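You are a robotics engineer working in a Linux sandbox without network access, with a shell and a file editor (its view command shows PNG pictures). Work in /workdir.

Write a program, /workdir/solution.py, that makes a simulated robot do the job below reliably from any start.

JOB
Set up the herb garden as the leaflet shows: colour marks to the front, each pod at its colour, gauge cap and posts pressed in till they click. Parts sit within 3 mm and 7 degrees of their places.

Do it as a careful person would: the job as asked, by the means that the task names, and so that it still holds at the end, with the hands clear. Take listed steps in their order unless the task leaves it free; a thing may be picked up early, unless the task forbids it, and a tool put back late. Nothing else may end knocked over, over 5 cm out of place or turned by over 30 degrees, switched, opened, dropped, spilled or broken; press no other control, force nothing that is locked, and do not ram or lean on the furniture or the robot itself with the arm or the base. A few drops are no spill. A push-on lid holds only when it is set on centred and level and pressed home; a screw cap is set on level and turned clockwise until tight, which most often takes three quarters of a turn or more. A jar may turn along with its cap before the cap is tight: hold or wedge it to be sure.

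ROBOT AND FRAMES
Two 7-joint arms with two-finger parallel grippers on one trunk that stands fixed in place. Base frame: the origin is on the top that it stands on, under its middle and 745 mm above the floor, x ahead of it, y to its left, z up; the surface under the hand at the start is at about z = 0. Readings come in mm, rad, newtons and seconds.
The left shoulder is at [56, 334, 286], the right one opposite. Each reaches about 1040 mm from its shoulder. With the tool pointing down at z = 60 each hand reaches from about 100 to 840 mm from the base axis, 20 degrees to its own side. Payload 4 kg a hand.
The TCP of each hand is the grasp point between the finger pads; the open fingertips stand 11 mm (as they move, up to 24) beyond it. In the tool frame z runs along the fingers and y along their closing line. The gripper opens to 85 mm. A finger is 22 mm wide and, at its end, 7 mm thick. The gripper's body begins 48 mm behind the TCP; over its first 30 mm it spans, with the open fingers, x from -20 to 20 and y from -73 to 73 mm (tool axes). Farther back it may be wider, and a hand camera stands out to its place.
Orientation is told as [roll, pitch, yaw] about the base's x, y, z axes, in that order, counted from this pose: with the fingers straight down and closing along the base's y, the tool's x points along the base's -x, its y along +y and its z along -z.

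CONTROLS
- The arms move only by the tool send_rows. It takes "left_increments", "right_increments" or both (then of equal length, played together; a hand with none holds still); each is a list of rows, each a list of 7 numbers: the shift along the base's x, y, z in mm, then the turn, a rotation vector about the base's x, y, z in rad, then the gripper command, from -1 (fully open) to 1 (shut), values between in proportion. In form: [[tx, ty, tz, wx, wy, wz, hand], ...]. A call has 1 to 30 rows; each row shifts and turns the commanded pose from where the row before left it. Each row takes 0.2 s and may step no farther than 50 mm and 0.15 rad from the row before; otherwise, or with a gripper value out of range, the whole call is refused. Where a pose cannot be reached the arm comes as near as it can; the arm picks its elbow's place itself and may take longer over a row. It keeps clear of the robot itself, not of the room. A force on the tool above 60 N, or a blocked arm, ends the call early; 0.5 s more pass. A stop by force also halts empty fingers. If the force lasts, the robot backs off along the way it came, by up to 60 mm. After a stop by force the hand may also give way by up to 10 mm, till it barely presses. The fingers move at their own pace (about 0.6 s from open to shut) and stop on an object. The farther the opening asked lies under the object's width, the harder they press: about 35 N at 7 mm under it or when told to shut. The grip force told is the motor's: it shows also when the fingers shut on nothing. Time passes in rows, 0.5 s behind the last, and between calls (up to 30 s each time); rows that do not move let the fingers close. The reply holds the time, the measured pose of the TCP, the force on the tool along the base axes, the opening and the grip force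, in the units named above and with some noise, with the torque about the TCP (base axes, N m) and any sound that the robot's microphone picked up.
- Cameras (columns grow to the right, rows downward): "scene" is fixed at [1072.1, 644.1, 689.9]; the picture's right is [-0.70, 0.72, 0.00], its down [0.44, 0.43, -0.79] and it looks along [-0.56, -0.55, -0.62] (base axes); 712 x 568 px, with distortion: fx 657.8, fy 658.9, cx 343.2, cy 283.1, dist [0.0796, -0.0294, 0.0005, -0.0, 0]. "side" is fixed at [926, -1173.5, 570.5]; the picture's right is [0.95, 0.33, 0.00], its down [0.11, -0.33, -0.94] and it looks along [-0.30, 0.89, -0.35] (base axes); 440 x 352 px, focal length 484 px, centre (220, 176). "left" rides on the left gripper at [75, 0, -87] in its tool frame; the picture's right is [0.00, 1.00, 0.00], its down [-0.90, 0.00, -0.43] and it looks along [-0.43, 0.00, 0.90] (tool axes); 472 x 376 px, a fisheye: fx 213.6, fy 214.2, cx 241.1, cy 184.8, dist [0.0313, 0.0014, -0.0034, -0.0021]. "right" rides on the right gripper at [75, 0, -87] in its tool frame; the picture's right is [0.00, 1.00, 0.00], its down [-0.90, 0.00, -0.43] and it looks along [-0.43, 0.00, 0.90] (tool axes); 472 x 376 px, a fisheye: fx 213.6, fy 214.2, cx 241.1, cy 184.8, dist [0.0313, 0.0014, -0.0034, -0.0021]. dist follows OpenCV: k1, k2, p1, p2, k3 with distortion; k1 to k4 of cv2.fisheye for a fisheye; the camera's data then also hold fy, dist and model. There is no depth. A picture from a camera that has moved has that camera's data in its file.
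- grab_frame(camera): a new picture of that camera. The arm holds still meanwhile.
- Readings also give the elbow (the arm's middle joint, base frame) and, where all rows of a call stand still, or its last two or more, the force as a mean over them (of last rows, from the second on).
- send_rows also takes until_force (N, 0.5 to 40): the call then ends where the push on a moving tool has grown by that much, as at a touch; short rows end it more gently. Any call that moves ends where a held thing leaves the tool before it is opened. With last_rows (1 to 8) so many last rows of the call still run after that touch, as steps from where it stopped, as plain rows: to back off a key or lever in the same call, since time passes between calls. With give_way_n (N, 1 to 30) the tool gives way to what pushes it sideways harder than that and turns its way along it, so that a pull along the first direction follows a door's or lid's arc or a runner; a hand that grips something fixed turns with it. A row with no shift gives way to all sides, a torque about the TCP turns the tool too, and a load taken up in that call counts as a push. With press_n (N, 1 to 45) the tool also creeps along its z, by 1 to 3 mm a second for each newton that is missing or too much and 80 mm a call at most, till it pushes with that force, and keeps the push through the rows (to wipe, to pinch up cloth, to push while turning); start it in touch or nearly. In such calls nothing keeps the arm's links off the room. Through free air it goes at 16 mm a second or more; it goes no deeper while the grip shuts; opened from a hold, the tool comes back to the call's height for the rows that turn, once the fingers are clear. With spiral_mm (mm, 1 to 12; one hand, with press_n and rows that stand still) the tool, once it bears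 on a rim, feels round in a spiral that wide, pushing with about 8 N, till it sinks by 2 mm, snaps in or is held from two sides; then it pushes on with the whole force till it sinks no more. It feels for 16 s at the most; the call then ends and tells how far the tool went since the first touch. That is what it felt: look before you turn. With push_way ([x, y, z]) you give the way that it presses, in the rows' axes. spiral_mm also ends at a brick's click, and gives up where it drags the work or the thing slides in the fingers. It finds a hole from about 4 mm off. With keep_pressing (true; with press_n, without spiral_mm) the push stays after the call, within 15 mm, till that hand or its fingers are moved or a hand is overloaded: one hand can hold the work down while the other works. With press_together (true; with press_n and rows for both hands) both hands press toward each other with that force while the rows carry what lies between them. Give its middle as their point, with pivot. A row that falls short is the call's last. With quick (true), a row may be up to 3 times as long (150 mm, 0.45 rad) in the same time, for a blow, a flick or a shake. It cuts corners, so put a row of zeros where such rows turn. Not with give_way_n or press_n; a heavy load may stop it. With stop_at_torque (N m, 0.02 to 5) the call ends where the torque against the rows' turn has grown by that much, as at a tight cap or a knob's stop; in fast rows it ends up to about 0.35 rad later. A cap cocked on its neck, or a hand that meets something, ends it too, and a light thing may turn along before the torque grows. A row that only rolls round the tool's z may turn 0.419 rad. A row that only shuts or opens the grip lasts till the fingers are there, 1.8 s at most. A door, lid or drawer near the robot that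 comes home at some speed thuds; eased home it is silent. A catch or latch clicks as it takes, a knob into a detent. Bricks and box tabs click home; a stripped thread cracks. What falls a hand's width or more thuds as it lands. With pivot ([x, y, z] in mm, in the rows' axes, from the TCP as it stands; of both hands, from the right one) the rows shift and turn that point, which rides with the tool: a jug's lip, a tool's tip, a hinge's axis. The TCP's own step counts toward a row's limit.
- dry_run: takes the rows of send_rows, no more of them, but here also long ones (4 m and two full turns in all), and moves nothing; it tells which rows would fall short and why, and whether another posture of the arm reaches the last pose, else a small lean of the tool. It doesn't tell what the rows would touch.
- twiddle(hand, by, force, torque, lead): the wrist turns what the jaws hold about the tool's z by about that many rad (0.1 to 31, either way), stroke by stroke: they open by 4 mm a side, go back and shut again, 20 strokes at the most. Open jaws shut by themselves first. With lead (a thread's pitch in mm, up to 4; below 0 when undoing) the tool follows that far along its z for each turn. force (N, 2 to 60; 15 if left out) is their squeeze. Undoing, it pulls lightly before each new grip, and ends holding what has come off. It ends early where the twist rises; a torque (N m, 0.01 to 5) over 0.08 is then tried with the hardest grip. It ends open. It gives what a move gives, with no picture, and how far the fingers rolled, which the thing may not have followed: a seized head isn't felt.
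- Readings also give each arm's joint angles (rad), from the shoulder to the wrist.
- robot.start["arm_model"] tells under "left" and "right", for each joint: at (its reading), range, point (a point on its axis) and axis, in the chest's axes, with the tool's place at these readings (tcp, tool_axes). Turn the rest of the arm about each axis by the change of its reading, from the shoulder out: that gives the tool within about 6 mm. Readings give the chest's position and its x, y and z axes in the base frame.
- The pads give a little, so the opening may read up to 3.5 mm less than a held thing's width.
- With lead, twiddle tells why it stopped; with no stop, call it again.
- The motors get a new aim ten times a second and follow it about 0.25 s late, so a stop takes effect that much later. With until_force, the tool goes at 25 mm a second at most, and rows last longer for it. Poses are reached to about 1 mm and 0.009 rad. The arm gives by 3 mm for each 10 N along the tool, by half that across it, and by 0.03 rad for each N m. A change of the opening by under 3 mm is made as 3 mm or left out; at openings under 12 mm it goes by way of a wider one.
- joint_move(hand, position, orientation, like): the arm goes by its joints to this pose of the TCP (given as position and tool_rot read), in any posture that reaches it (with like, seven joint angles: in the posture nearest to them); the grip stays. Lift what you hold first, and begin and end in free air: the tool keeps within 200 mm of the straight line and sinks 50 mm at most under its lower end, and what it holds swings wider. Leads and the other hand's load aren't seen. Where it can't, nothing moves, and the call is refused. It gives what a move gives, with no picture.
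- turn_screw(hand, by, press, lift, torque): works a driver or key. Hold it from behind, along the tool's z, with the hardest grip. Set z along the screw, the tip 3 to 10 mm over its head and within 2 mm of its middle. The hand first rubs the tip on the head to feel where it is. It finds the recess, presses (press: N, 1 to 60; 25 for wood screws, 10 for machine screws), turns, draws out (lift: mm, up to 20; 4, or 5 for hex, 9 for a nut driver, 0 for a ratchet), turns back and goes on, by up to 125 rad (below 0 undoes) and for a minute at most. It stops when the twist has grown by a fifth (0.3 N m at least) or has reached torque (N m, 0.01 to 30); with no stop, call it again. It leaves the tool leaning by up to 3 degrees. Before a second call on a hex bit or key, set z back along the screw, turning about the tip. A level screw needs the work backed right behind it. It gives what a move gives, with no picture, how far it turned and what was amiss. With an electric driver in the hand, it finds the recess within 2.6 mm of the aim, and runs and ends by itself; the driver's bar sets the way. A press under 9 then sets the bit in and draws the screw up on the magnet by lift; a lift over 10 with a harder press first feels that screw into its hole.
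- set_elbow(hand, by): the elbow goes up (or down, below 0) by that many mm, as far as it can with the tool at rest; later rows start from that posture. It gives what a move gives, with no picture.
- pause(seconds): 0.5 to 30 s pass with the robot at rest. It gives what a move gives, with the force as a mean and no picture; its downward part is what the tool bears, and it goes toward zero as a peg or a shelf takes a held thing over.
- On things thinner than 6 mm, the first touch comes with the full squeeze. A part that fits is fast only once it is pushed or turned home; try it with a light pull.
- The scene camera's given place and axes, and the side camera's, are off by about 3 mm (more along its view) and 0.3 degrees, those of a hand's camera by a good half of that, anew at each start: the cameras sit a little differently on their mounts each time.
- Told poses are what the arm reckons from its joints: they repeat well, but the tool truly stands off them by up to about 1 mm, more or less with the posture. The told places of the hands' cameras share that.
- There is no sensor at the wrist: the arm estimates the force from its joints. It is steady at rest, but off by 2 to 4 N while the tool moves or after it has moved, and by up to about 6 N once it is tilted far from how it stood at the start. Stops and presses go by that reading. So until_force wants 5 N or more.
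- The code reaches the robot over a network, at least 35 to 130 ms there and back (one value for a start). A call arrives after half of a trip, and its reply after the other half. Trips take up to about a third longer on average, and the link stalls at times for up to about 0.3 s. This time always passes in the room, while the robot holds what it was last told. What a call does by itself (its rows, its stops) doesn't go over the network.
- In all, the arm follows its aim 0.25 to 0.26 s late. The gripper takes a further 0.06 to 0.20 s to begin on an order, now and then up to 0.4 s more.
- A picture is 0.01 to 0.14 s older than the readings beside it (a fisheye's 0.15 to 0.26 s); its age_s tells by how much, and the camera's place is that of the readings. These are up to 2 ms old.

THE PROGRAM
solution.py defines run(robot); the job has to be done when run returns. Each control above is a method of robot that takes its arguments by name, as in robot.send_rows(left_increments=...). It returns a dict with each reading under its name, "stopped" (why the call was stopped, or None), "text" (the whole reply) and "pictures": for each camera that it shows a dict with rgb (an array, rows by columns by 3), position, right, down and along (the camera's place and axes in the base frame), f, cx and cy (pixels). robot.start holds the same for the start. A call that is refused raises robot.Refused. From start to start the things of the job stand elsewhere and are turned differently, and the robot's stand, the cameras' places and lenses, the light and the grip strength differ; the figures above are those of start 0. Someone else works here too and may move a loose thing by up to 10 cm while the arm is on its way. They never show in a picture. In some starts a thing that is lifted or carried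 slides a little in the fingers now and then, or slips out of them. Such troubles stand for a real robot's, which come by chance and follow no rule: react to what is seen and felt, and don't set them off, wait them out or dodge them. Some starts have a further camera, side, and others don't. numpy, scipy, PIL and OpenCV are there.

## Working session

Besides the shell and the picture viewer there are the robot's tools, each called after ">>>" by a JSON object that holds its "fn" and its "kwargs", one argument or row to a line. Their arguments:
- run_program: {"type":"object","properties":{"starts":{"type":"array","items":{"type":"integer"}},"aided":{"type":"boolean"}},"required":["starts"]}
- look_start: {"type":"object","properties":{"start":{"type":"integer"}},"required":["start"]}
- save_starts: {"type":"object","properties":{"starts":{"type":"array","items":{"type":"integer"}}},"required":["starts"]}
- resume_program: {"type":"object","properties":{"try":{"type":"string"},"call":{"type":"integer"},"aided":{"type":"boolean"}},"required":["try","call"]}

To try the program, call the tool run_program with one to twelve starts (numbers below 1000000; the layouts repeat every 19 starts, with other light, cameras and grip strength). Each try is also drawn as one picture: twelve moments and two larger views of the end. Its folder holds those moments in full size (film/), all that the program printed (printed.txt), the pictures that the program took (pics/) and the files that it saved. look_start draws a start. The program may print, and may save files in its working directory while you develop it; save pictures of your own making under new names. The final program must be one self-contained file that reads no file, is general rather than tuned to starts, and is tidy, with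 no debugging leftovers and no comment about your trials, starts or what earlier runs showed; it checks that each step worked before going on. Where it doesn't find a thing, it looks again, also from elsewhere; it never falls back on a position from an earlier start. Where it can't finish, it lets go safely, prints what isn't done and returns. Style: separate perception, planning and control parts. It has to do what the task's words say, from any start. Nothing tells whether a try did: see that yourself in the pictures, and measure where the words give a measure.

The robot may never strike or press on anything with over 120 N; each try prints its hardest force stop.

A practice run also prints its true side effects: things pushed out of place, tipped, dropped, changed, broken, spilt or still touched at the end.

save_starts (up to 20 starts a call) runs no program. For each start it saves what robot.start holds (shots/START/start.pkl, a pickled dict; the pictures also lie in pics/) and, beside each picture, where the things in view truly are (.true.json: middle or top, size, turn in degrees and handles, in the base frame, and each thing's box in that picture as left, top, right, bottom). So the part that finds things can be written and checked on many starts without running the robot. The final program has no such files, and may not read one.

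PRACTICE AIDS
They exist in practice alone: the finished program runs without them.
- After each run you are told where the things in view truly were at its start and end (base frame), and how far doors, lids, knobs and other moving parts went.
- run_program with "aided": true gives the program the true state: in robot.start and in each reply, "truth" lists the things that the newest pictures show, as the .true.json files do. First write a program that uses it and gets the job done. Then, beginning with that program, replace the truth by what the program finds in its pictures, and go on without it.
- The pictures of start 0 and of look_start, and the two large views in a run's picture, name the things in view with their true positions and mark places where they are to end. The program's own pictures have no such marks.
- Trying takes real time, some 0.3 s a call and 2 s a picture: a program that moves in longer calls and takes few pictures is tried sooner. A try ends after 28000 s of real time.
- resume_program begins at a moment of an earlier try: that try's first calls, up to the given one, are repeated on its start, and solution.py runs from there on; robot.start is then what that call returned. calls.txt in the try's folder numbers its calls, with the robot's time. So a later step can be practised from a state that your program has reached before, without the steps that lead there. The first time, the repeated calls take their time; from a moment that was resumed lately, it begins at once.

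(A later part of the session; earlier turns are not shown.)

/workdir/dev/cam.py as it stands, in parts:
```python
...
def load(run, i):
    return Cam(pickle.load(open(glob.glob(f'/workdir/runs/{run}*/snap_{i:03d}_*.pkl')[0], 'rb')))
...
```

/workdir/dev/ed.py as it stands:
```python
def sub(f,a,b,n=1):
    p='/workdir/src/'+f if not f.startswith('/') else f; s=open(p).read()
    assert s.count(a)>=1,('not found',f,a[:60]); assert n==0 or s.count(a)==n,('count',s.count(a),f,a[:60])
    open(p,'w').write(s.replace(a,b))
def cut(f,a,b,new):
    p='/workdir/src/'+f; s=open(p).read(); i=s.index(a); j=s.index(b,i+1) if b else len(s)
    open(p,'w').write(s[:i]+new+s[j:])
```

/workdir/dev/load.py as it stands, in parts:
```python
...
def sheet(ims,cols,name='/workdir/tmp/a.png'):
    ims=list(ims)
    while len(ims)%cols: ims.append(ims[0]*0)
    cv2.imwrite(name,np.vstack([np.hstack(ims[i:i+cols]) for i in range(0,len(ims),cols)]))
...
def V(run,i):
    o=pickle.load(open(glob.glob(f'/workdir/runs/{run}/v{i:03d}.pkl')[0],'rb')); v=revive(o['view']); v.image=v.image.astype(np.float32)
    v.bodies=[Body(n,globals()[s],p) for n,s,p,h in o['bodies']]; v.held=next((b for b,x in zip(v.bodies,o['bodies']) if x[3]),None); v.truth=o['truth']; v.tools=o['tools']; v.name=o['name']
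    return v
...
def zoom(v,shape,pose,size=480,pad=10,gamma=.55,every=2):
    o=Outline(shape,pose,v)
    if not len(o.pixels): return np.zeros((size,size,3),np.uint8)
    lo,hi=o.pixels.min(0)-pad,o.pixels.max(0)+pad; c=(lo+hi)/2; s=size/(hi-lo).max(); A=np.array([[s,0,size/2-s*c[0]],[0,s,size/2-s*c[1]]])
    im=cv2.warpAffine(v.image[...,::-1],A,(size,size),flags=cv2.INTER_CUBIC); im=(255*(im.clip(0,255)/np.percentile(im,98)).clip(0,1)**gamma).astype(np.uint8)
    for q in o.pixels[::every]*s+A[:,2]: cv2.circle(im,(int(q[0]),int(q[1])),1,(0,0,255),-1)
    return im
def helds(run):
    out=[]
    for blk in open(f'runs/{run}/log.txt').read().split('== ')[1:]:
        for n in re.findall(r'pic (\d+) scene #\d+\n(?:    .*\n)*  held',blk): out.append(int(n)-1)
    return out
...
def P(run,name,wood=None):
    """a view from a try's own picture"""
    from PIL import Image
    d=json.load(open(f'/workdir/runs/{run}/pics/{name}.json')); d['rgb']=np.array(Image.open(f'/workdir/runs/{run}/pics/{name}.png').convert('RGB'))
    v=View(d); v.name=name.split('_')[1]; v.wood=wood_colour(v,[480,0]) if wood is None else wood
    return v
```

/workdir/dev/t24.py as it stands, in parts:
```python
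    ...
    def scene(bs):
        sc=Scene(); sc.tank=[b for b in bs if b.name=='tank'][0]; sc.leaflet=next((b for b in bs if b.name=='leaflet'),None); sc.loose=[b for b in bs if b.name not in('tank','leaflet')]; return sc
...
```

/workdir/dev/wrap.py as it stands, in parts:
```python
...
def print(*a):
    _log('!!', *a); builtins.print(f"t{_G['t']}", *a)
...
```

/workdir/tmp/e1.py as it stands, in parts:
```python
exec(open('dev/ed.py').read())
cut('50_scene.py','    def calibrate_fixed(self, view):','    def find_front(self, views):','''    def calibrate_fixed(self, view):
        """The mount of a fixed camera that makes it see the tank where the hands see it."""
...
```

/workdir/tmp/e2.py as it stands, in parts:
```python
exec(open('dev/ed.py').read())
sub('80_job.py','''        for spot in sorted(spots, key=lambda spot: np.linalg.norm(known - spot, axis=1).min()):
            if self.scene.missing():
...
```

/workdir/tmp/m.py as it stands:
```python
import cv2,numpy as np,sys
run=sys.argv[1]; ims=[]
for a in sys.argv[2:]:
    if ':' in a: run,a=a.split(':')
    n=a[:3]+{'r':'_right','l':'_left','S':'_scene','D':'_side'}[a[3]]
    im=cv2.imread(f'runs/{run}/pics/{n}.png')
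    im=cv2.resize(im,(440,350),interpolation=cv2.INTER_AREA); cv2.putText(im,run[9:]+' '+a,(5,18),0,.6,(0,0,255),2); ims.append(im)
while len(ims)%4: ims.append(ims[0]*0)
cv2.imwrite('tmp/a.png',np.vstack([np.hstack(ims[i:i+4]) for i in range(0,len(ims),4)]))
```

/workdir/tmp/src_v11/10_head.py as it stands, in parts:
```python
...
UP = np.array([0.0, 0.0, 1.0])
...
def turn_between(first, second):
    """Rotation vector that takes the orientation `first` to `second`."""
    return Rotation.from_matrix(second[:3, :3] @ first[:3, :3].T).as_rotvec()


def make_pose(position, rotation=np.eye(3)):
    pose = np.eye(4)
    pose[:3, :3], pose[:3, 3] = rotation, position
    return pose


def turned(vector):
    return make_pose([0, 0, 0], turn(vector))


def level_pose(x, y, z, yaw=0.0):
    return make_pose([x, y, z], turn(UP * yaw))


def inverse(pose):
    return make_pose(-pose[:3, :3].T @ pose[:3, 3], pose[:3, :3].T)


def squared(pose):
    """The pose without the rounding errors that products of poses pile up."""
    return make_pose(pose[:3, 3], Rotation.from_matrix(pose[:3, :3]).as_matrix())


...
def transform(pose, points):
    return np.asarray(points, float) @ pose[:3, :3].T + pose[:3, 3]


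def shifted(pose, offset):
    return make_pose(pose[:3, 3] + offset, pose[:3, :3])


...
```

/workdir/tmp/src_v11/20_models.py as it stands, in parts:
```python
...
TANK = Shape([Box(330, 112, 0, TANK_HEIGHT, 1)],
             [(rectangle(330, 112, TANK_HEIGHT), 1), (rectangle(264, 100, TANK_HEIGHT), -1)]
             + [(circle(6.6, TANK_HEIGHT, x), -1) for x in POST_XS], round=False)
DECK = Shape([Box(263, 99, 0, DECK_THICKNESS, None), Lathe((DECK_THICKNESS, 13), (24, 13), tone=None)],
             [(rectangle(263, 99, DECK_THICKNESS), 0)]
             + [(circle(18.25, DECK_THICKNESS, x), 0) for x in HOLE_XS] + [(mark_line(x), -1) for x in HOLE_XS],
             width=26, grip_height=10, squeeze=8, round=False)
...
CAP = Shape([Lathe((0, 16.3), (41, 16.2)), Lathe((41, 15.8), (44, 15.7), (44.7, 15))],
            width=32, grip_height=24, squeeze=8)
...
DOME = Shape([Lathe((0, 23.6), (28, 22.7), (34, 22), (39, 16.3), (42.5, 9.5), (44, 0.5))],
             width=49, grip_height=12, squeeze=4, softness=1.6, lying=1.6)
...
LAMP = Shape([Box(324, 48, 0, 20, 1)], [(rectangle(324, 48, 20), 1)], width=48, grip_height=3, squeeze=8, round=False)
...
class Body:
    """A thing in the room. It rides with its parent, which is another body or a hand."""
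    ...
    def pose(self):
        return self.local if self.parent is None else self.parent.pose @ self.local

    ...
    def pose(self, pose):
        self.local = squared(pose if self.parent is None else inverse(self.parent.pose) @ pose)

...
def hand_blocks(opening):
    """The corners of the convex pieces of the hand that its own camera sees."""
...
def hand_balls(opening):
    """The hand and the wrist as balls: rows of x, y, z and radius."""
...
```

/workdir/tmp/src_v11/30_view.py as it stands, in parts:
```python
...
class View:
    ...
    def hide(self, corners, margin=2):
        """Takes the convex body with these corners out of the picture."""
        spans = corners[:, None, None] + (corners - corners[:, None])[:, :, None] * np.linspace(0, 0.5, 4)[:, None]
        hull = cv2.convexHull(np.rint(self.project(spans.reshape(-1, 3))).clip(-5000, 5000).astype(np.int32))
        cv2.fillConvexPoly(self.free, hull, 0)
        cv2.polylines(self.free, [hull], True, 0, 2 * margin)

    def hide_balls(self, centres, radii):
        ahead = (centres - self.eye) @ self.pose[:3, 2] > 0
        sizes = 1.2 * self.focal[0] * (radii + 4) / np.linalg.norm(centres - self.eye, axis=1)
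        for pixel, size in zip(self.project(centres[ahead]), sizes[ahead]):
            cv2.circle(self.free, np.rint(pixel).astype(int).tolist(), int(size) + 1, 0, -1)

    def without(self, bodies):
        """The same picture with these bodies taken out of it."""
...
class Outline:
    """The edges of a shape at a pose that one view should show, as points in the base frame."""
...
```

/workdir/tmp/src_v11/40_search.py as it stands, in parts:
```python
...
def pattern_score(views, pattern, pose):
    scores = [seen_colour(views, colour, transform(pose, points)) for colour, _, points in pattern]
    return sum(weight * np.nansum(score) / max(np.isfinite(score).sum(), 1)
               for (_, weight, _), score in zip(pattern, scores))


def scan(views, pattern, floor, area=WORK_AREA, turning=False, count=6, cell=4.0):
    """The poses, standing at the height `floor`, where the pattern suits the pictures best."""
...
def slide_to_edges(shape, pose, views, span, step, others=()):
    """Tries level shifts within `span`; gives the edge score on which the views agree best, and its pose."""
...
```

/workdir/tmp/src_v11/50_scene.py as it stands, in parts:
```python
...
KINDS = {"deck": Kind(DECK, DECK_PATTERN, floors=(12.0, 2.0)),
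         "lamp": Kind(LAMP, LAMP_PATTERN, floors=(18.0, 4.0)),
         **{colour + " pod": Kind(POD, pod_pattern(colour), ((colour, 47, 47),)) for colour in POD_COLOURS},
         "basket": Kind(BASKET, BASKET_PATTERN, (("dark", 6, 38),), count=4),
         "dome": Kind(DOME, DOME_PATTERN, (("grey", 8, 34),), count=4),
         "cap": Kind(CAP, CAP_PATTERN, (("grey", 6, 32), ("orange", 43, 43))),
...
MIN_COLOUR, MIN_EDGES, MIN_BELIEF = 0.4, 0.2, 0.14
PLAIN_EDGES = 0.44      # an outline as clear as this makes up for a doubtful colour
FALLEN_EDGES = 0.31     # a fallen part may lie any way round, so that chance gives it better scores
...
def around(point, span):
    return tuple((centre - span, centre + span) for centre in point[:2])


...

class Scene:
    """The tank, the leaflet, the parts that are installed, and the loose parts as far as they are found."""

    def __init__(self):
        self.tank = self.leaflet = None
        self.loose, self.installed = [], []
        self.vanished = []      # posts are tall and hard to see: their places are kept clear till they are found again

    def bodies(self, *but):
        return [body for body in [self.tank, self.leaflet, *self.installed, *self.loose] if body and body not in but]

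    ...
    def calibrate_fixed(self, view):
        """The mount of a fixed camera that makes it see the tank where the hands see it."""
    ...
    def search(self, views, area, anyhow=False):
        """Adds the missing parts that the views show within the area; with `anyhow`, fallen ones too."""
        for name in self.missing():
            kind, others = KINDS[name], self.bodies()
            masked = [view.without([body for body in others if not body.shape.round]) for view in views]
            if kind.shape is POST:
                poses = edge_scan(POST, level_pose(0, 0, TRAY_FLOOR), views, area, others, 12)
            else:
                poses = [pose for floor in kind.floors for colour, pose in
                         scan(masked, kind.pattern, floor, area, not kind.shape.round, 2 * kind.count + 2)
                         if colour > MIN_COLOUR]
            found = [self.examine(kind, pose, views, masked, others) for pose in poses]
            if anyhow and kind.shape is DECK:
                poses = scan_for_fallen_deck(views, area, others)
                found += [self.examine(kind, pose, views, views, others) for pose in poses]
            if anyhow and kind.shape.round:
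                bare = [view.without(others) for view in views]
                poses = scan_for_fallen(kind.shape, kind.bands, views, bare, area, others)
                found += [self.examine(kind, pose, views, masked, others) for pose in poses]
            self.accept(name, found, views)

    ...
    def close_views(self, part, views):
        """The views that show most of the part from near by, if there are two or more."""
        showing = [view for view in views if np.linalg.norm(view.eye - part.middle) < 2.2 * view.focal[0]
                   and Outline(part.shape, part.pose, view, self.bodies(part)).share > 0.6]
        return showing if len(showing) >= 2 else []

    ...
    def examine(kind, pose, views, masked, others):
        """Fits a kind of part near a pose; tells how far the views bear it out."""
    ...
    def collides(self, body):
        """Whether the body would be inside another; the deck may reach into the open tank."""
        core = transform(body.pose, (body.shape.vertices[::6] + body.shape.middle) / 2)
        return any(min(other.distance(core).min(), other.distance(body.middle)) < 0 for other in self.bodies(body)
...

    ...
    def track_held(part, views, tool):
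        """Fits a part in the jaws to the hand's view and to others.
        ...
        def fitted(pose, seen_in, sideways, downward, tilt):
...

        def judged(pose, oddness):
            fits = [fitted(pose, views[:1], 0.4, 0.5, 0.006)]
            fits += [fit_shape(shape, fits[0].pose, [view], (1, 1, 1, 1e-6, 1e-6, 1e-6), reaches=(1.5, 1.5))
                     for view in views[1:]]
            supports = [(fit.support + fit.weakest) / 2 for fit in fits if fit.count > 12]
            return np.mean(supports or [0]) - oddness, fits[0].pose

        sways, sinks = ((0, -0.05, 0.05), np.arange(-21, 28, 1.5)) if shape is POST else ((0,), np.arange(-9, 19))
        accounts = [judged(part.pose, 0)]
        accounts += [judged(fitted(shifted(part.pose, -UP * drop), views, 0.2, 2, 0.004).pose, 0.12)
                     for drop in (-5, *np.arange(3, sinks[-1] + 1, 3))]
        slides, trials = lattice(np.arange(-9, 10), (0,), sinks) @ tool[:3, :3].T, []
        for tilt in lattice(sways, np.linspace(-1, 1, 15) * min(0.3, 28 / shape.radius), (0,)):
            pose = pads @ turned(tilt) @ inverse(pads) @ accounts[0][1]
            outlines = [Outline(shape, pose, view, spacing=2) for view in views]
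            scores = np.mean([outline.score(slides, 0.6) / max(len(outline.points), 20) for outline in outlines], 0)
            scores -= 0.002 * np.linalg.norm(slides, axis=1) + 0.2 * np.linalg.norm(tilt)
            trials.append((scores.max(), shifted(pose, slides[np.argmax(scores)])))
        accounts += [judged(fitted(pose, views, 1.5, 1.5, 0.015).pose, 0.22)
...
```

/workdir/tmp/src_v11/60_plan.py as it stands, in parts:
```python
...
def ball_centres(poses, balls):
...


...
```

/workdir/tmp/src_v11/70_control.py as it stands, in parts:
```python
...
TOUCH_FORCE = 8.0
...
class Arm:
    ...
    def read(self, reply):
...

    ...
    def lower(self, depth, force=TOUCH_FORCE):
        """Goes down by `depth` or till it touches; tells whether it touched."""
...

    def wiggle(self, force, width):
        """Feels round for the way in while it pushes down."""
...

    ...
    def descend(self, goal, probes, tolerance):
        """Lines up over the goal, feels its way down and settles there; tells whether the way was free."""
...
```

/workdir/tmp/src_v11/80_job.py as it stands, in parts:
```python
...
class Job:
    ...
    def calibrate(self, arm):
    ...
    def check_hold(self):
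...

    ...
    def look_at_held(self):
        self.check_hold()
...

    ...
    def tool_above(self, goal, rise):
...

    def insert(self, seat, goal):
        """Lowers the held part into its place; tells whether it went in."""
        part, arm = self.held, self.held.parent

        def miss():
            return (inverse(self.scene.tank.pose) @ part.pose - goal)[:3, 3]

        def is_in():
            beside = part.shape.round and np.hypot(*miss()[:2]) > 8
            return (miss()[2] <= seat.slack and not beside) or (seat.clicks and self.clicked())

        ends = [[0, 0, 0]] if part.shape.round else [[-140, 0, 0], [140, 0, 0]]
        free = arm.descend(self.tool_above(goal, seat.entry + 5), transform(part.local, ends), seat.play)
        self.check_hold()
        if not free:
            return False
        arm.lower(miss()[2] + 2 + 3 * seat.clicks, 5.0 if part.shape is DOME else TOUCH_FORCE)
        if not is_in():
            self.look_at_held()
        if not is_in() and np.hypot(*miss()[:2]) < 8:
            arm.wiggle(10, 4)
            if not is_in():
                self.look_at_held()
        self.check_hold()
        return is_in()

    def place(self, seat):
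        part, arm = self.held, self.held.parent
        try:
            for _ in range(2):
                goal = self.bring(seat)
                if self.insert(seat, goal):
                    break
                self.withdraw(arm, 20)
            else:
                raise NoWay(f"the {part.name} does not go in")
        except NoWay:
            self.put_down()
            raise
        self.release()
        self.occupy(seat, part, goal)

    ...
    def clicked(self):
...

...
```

View /workdir/tmp/a.png

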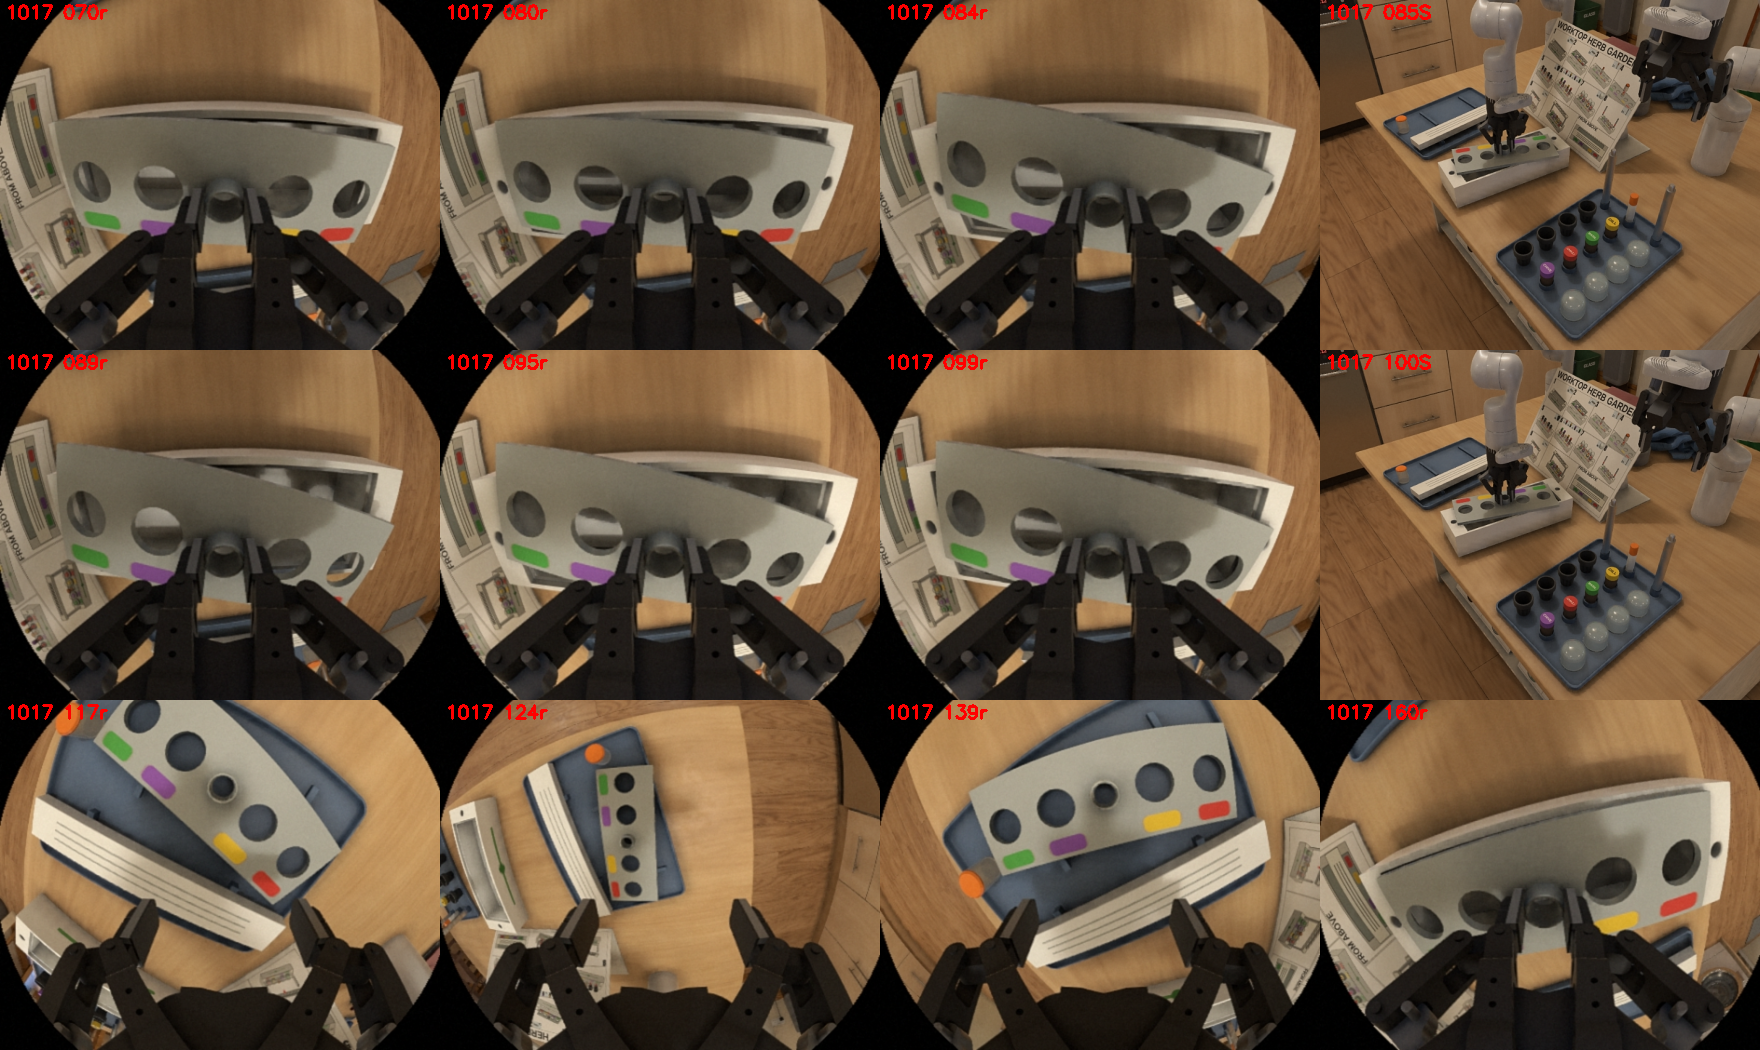

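```bash
cd /workdir; python3 tmp/m.py 026_start1019 023r 102r 105r 110r 114r 117r 124r 192r 026_start1023:137r 145r 152r 170r 026_start1018:042l 184l 192l 206l; sed -n 112,132p runs/026_start1023/calls.txt | awk '{printf "%s:%s:%s  ", $1,$2,substr($4,1,4)} END{print ""}'
```

```text
112:151.3:send  113:152.7:send  114:152.8:grab  115:153.0:grab  116:158.5:send  117:159.5:send  118:160.8:send  119:160.9:grab  120:161.0:grab  121:164.3:send  122:164.4:dry_  123:164.6:dry_  124:171.2:send  125:172.0:send  126:172.2:grab  127:172.4:dry_  128:174.4:send  129:182.1:join  130:182.2:dry_  131:184.9:send  132:185.0:grab  
```

View /workdir/tmp/a.png

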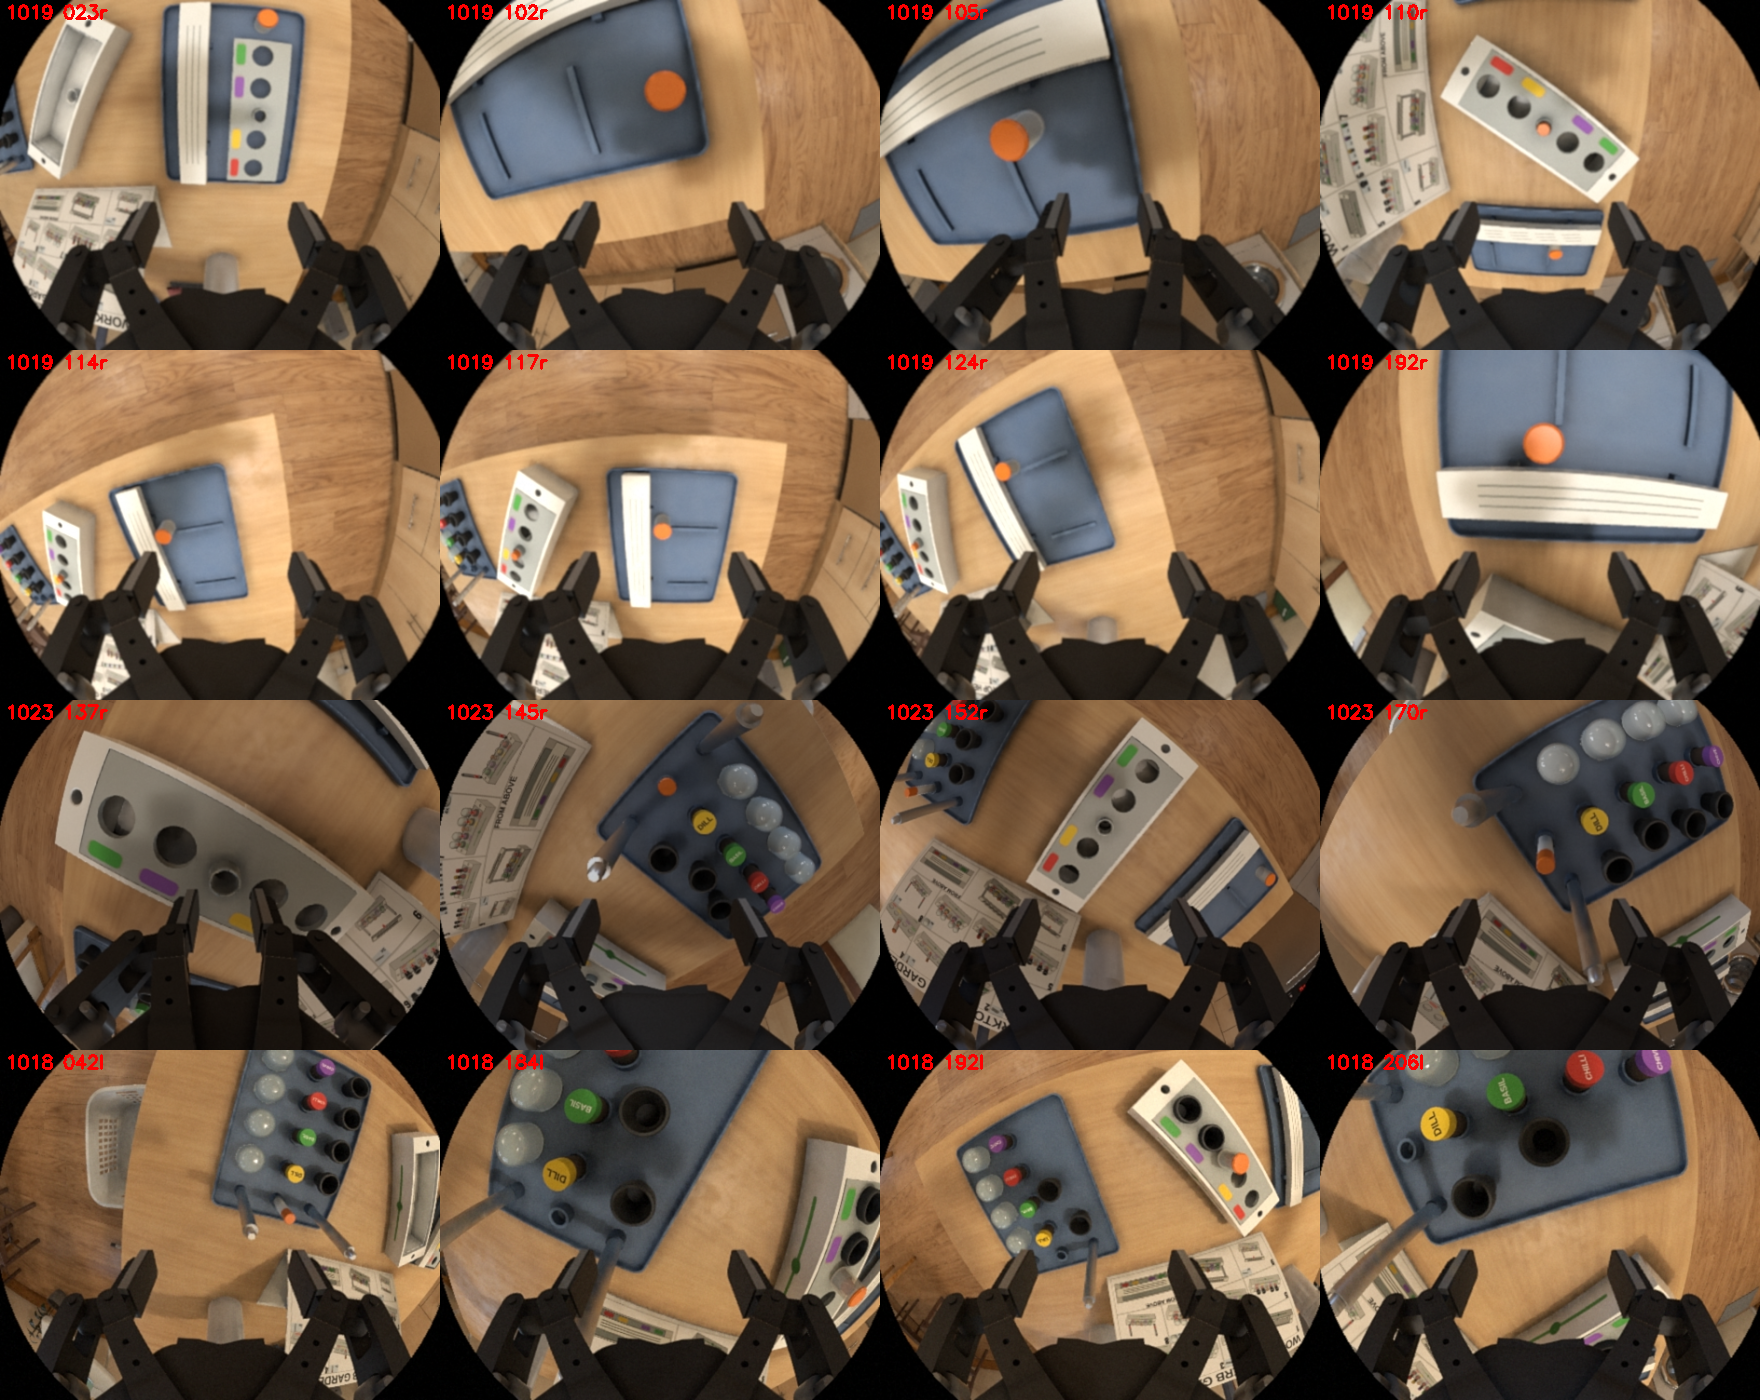

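```bash
cd /workdir; cat > tmp/t44.py <<'EOF'
exec(open('dev/load.py').read())
run='026_start1019'
sc=Scene(); sc.tank=Body('tank',TANK,level_pose(527,-27,0,np.radians(144)))
cal=[P(run,n) for n in('004_right','009_right','013_right')]
def mask(v,op=85):
    tool=v.told@inverse(intool)
    for b in hand_blocks(op): v.hide(transform(tool,b),2)
    return v
intool=make_pose([75,0,-87],np.array([[0,1,0],[-.9,0,-.43],[-.43,0,.9]]).T); intool=squared(intool)
cal=[mask(v) for v in cal]
mount=sc.calibrate(cal); print(mount[:3,3],sc.tank.pose[:3,3])
S=P(run,'014_scene'); ms=sc.calibrate_fixed(S)
wood=P(run,'000_right').wood; woods=P(run,'000_scene').wood
vs=[mask(P(run,n,wood)) for n in('114_right','117_right','121_right','124_right')]
for v in vs: v.pose=v.told@mount
s=P(run,'125_scene',woods); s.pose=s.told@ms; vs.append(s)
lamp=Body('lamp',LAMP,level_pose(500,-284,18,np.radians(178))); sc.loose=[lamp]
kind=KINDS['cap']; others=sc.bodies(); area=around(np.array([630,-400,0.]),270)
for label,views in(('all',vs),('hand',vs[:-1])):
    masked=[v.without([b for b in others if not b.shape.round]) for v in views]
    for c,p in scan(masked,kind.pattern,4,area,False,4):
        st=sc.examine(kind,p,views,masked,others); b=Body('cap',CAP,st.pose)
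        print(label,round(c,2),p[:3,3],st.pose[:3,3],round(st.colour,2),round(st.edges,2),round(st.belief,2),sc.collides(b),len(sc.close_views(b,views)))
        if c>.3: best=st.pose
print([ (round(pattern_score([v],kind.pattern,best),2), round(slide_to_edges(CAP,best,[v],1,1,others)[0],2)) for v in vs])
sheet([zoom(v,CAP,best,360,30) for v in vs],5)
EOF
python3 tmp/t44.py
```

```text
[ 1.04 -0.15 -1.53] [526.77 -27.47  -0.03]
all 0.33 [ 560. -338.    4.] [ 558.1  -335.56    4.  ] 0.33 0.54 0.18 False 5
all 0.12 [ 840. -538.    4.] [ 850.2  -549.85    0.  ] 0.05 0.05 0.0 False 0
all 0.12 [ 832. -622.    4.] [ 840.7  -634.05    0.  ] 0.05 0.07 0.0 False 0
all 0.11 [ 848. -514.    4.] [ 853.88 -521.97   -0.  ] 0.06 0.06 0.0 False 0
hand 0.29 [ 560. -334.    4.] [ 558.54 -335.09    3.99] 0.28 0.54 0.15 False 4
hand 0.12 [ 840. -538.    4.] [ 850.2  -549.85    0.  ] 0.05 0.05 0.0 False 0
hand 0.12 [ 832. -622.    4.] [ 840.7  -634.05    0.  ] 0.05 0.07 0.0 False 0
hand 0.11 [ 848. -514.    4.] [ 853.88 -521.97   -0.  ] 0.06 0.06 0.0 False 0
[(np.float64(1.0), np.float64(0.56)), (np.float64(0.82), np.float64(0.54)), (np.float64(0.0), np.float64(0.68)), (np.float64(0.98), np.float64(0.49)), (np.float64(1.0), np.float64(0.58))]
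```

View /workdir/tmp/a.png

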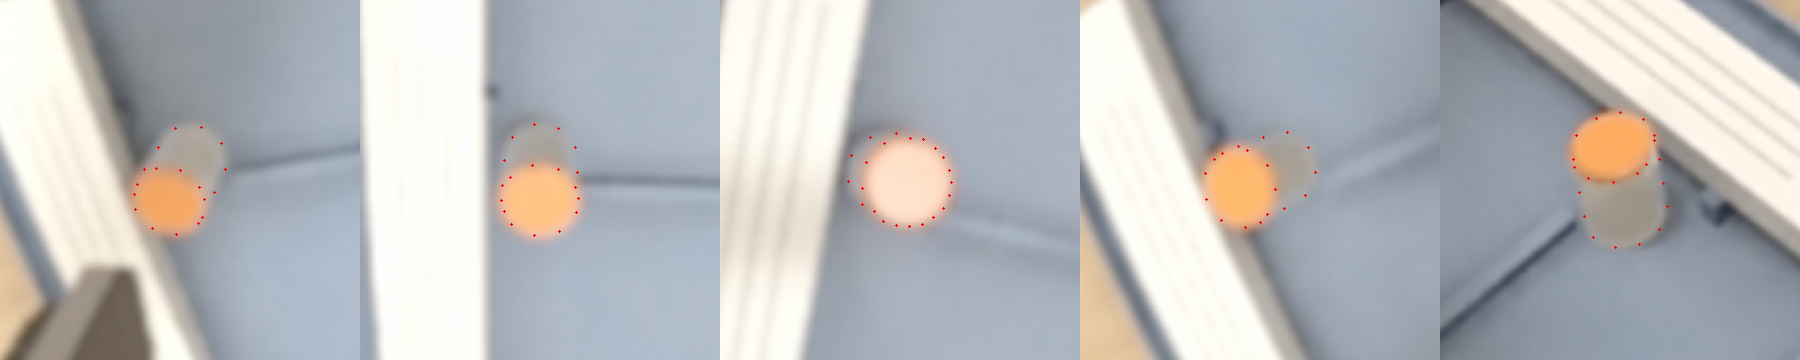

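```bash
cd /workdir; cat > tmp/e3.py <<'EOF'
exec(open('dev/ed.py').read())
sub('50_scene.py','''PLAIN_EDGES = 0.44 ''','''FAINT_COLOUR = 0.25     # worth a closer look: glare may wash the colour out in one of the views
PLAIN_EDGES = 0.44 ''')
sub('50_scene.py','''                         if colour > MIN_COLOUR]
            found =''','''                         if colour > FAINT_COLOUR]
            found =''')
sub('50_scene.py','''class Scene:
''','''def swivelled(pose, views):
    """The pose of the held deck, turned about its round collar to where its outline suits the views best."""
    def score(trial):
        outlines = [Outline(DECK, trial, view, spacing=5) for view in views]
        return sum(outline.score(np.zeros((1, 3)), 1.3)[0] / max(len(outline.points), 20) for outline in outlines)
    return max((pose @ turned(UP * angle) for angle in np.linspace(-0.6, 0.6, 81)), key=score)


class Scene:
''')
sub('50_scene.py','''        accounts = [judged(part.pose, 0)]
        accounts += [judged(fitted(shifted(part.pose, -UP * drop), views, 0.2, 2, 0.004).pose, 0.12)
''','''        start = swivelled(part.pose, views) if shape is DECK else part.pose
        accounts = [judged(start, 0)]
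        accounts += [judged(fitted(shifted(start, -UP * drop), views, 0.2, 2, 0.004).pose, 0.12)
''')
EOF
python3 tmp/e3.py; cat > tmp/t45.py <<'EOF'
exec(open('dev/load.py').read())
run='026_start1017'
intool=squared(make_pose([75,0,-87],np.array([[0,1,0],[-.9,0,-.43],[-.43,0,.9]]).T))
s0,_=None,None
def mask(v,op=85):
    tool=v.told@inverse(intool)
    for b in hand_blocks(op): v.hide(transform(tool,b),2)
    return v
j=json.load(open(f'runs/{run}/pics/000_right.json')); print({k:j[k] for k in j if k not in('rgb',)})
sc=Scene(); sc.tank=Body('tank',TANK,level_pose(529,28,0,np.radians(-7)))
cal=[mask(P(run,n)) for n in('023_right','027_right','030_right')]
mount=sc.calibrate(cal); print(mount[:3,3],sc.tank.pose[:3,3])
S=P(run,'017_scene'); ms=sc.calibrate_fixed(S)
ims=[]; local=None
for n in (70,80,84,89,95,99):
    v=mask(P(run,f'{n:03d}_right'),25); v.pose=v.told@mount; tool=v.told@inverse(intool)
    s=P(run,f'{n+1:03d}_scene'); s.pose=s.told@ms
    for b in hand_blocks(25): s.hide(transform(tool,b),1)
    b=hand_balls(25); b=b[b[:,2]<-70]; s.hide_balls(ball_centres(tool,b),b[:,3])
    if local is None: local=inverse(tool)@level_pose(*tool[:2,3],tool[2,3]-34.3,np.radians(-7))
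    deck=Body('deck',DECK,tool@local); t=time.time()
    r=Scene.track_held(deck,[v,s],tool); new=inverse(tool)@deck.pose
    print(n,round(r,2),(new-local)[:3,3],np.degrees(turn_between(local,new)),round(time.time()-t,1)); local=new
    ims.append(zoom(v,DECK,deck.pose,560,5,.8,1))
sheet(ims,3)
EOF
python3 tmp/t45.py
```

```text
{'position': [378.6, -77.7, 382.9], 'right': [0.0018, 1.0, -0.0004], 'down': [0.9017, -0.0014, 0.4323], 'along': [0.4323, -0.0011, -0.9017], 'f': 213.6, 'cx': 241.1, 'cy': 184.8, 'fy': 214.2, 'dist': [0.0313, 0.0014, -0.0034, -0.0021], 'model': 'fisheye', 'age_s': 0.26}
[0.48 1.   0.59] [529.23  28.42   0.  ]
70 0.74 [ 0.46 -0.23  3.8 ] [0.02 0.18 3.93] 1.6
80 0.9 [ 0.09  0.05 -0.27] [ 0.04 -0.07  0.17] 1.6
84 0.74 [ 0.03  0.13 -4.37] [ 0.02 -0.18  9.43] 1.7
89 0.88 [-0.03  0.01  0.  ] [ 0.02 -0.1  -0.04] 1.7
95 0.85 [ 0.08 -0.15 -0.08] [0.05 0.07 0.06] 1.7
99 0.85 [-0.46  0.03 -0.66] [-0.   -0.03  0.86] 1.7
```

View /workdir/tmp/a.png

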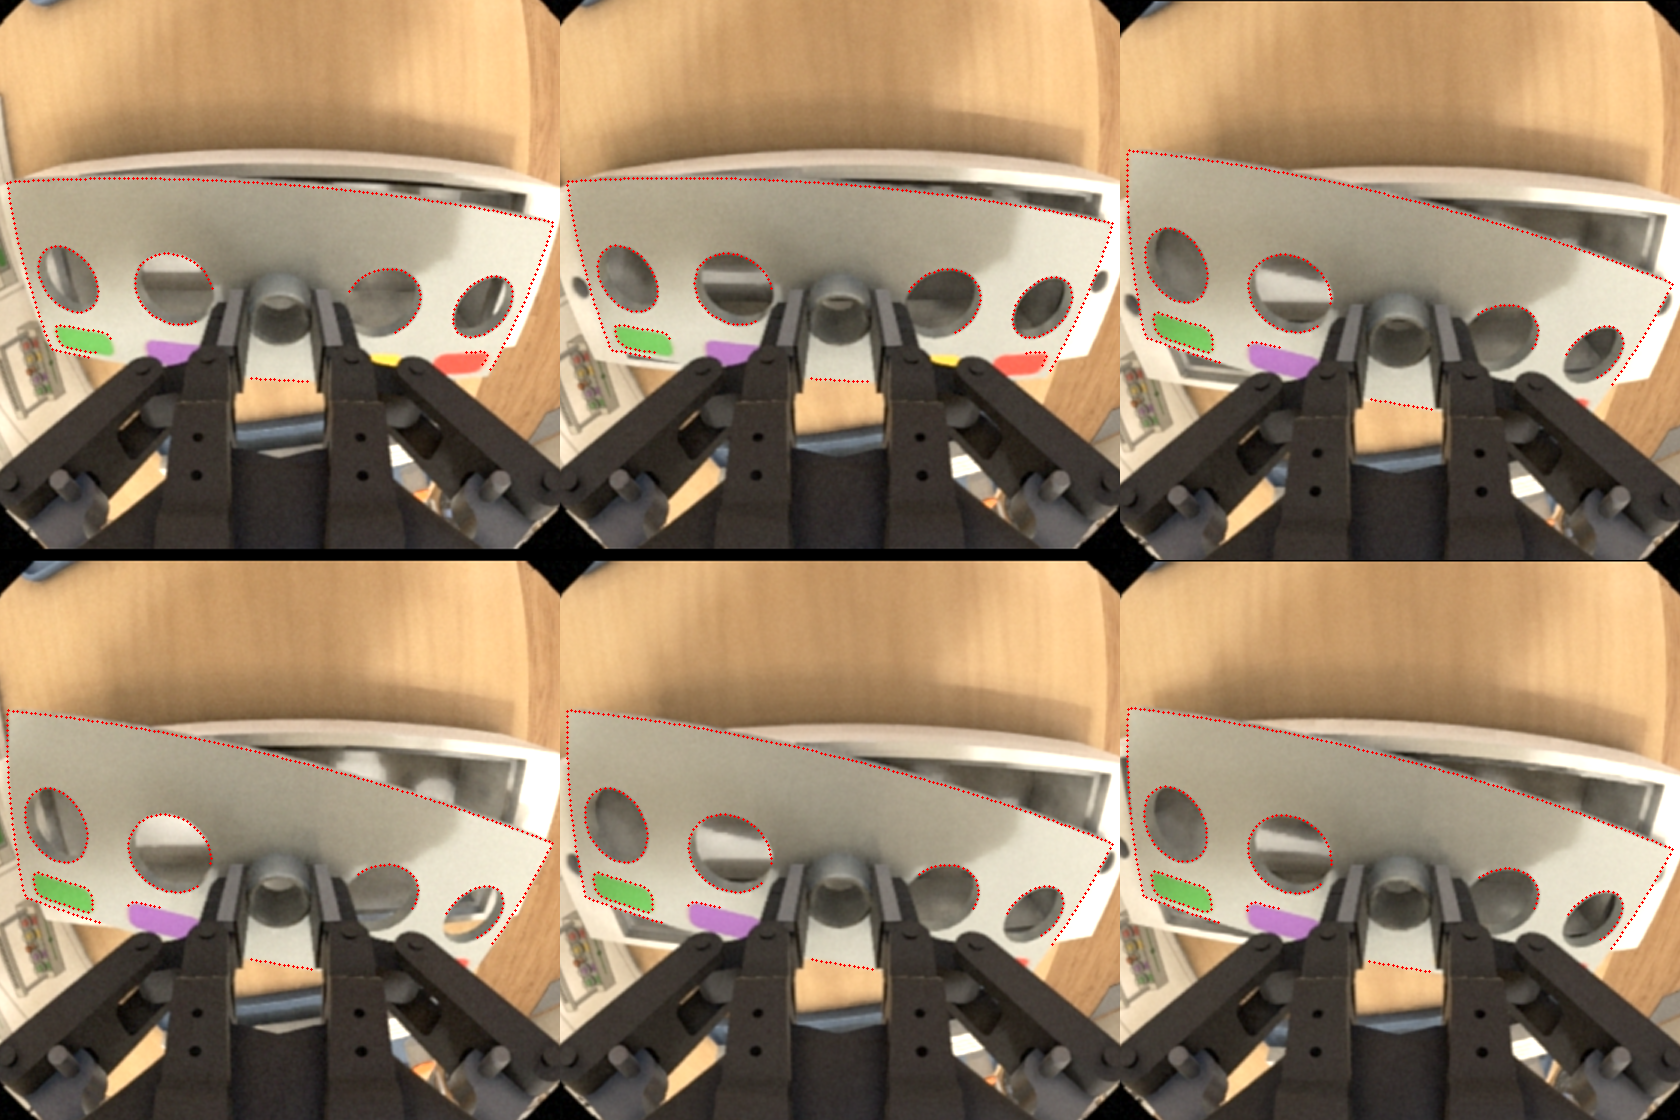

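```bash
cd /workdir; cat > tmp/e4.py <<'EOF'
exec(open('dev/ed.py').read())
sub('50_scene.py','''        start = swivelled(part.pose, views) if shape is DECK else part.pose
        accounts = [judged(start, 0)]
''','''        starts = [part.pose, swivelled(part.pose, views)] if shape is DECK else [part.pose]
        start = max(starts, key=lambda pose: judged(pose, 0)[0])
        accounts = [judged(start, 0)]
''')
cut('80_job.py','''        def miss():
            return (inverse''','''    def place(self, seat):''','''        ends = [[0, 0, 0]] if part.shape.round else [[-140, 0, 0], [140, 0, 0]]

        def misses():
            return transform(inverse(self.scene.tank.pose) @ part.pose, ends) - transform(goal, ends)

        def above():
            return misses()[:, 2].mean()

        def beside():
            return np.linalg.norm(misses()[:, :2], axis=1).max() > 8

        def is_in():
            return (above() <= seat.slack and not (part.shape.round and beside())) or (seat.clicks and self.clicked())

        free = arm.descend(self.tool_above(goal, seat.entry + 5), transform(part.local, ends), seat.play)
        self.check_hold()
        if not free:
            return False
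        arm.lower(above() + 2 + 3 * seat.clicks, 5.0 if part.shape is DOME else TOUCH_FORCE)
        if not is_in():
            self.look_at_held()
        if not is_in() and not beside():
            arm.wiggle(10, 4)
            if not is_in():
                self.look_at_held()
        self.check_hold()
        return is_in()

''')
sub('80_job.py','''        part, arm = self.held, self.held.parent

        ends = [[0''','''        part, arm = self.held, self.held.parent
        ends = [[0''')
EOF
python3 tmp/e4.py; cat > tmp/t46.py <<'EOF'
exec(open('dev/load.py').read())
_sw=swivelled
for run in [r.split('/')[1] for r in sorted(glob.glob('runs/02[25]_*'))]:
    out=[]
    for i in helds(run)[:5]:
        v,s=V(run,i),V(run,i+1)
        if v.held is None or v.held.shape is not DECK: continue
        tool=v.tools[v.name][0]; res=[]
        for f in (lambda p,vs:p,_sw):
            swivelled=f; b=Body('deck',DECK,v.held.pose); r=Scene.track_held(b,[v,s],tool); res.append((r,b.pose))
        d=transform(res[0][1],[[-130,0,0],[130,0,0]])-transform(res[1][1],[[-130,0,0],[130,0,0]])
        out.append(f"{res[0][0]:.2f}>{res[1][0]:.2f} d{np.abs(d).max():.1f}")
    print(run,out)
EOF
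python3 tmp/t46.py; time python3 tmp/t43.py
```

```text
022_start47 ['0.89>0.89 d0.0']
022_start59 ['0.66>0.66 d0.0', '0.71>0.71 d0.0']
022_start60 ['0.79>0.79 d0.0']
022_start61 ['0.66>0.66 d0.0', '0.49>0.49 d0.0']
022_start65 ['0.86>0.86 d0.0', '0.74>0.74 d0.0']
022_start66 ['0.88>0.88 d0.0', '0.60>0.60 d0.0']
022_start67 ['0.82>0.82 d0.0', '0.57>0.57 d0.0']
022_start69 ['0.92>0.92 d0.0', '0.75>0.75 d0.0']
022_start71 ['0.82>0.82 d0.0', '0.75>0.75 d0.0']
022_start74 ['0.94>0.94 d0.0', '0.70>0.70 d0.0']
022_start76 ['0.91>0.91 d0.0']
022_start77 ['0.90>0.90 d0.0', '0.94>0.94 d0.0']
025_start1001 ['0.71>0.71 d0.0', '0.75>0.75 d0.0']
025_start1002 ['0.75>0.75 d0.0', '0.68>0.68 d0.0']
025_start1003 ['0.72>0.72 d0.0', '0.60>0.60 d0.0', '0.71>0.72 d1.1', '0.93>0.93 d0.0']
025_start1008 ['0.77>0.77 d0.0', '0.67>0.67 d0.0']
025_start1010 ['0.81>0.81 d0.0', '0.66>0.66 d0.0']
025_start114 ['0.78>0.78 d0.0', '0.53>0.52 d0.0']
34 surveys
real	6m35.862s
user	11m30.252s
sys	0m0.882s
```

```bash
cd /workdir; grep -n "FAINT_COLOUR\|swivelled" src/*.py; sed -n '/def insert/,/def place/p' src/80_job.py; dev/build.sh; python3 tmp/lint.py solution.py; cp solution.py tmp/solution_v12.py; rm -rf tmp/src_v12; cp -r src tmp/src_v12
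```

```text
src/50_scene.py:24:FAINT_COLOUR = 0.25     # worth a closer look: glare may wash the colour out in one of the views
src/50_scene.py:62:def swivelled(pose, views):
src/50_scene.py:188:                         if colour > FAINT_COLOUR]
src/50_scene.py:332:        starts = [part.pose, swivelled(part.pose, views)] if shape is DECK else [part.pose]
    def insert(self, seat, goal):
        """Lowers the held part into its place; tells whether it went in."""
        part, arm = self.held, self.held.parent
        ends = [[0, 0, 0]] if part.shape.round else [[-140, 0, 0], [140, 0, 0]]

        def misses():
            return transform(inverse(self.scene.tank.pose) @ part.pose, ends) - transform(goal, ends)

        def above():
            return misses()[:, 2].mean()

        def beside():
            return np.linalg.norm(misses()[:, :2], axis=1).max() > 8

        def is_in():
            return (above() <= seat.slack and not (part.shape.round and beside())) or (seat.clicks and self.clicked())

        free = arm.descend(self.tool_above(goal, seat.entry + 5), transform(part.local, ends), seat.play)
        self.check_hold()
        if not free:
            return False
        arm.lower(above() + 2 + 3 * seat.clicks, 5.0 if part.shape is DOME else TOUCH_FORCE)
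        if not is_in():
            self.look_at_held()
        if not is_in() and not beside():
            arm.wiggle(10, 4)
            if not is_in():
                self.look_at_held()
        self.check_hold()
        return is_in()

    def place(self, seat):
2334 solution.py
unused run 2330
2334 lines; >120: 0 max 120
```

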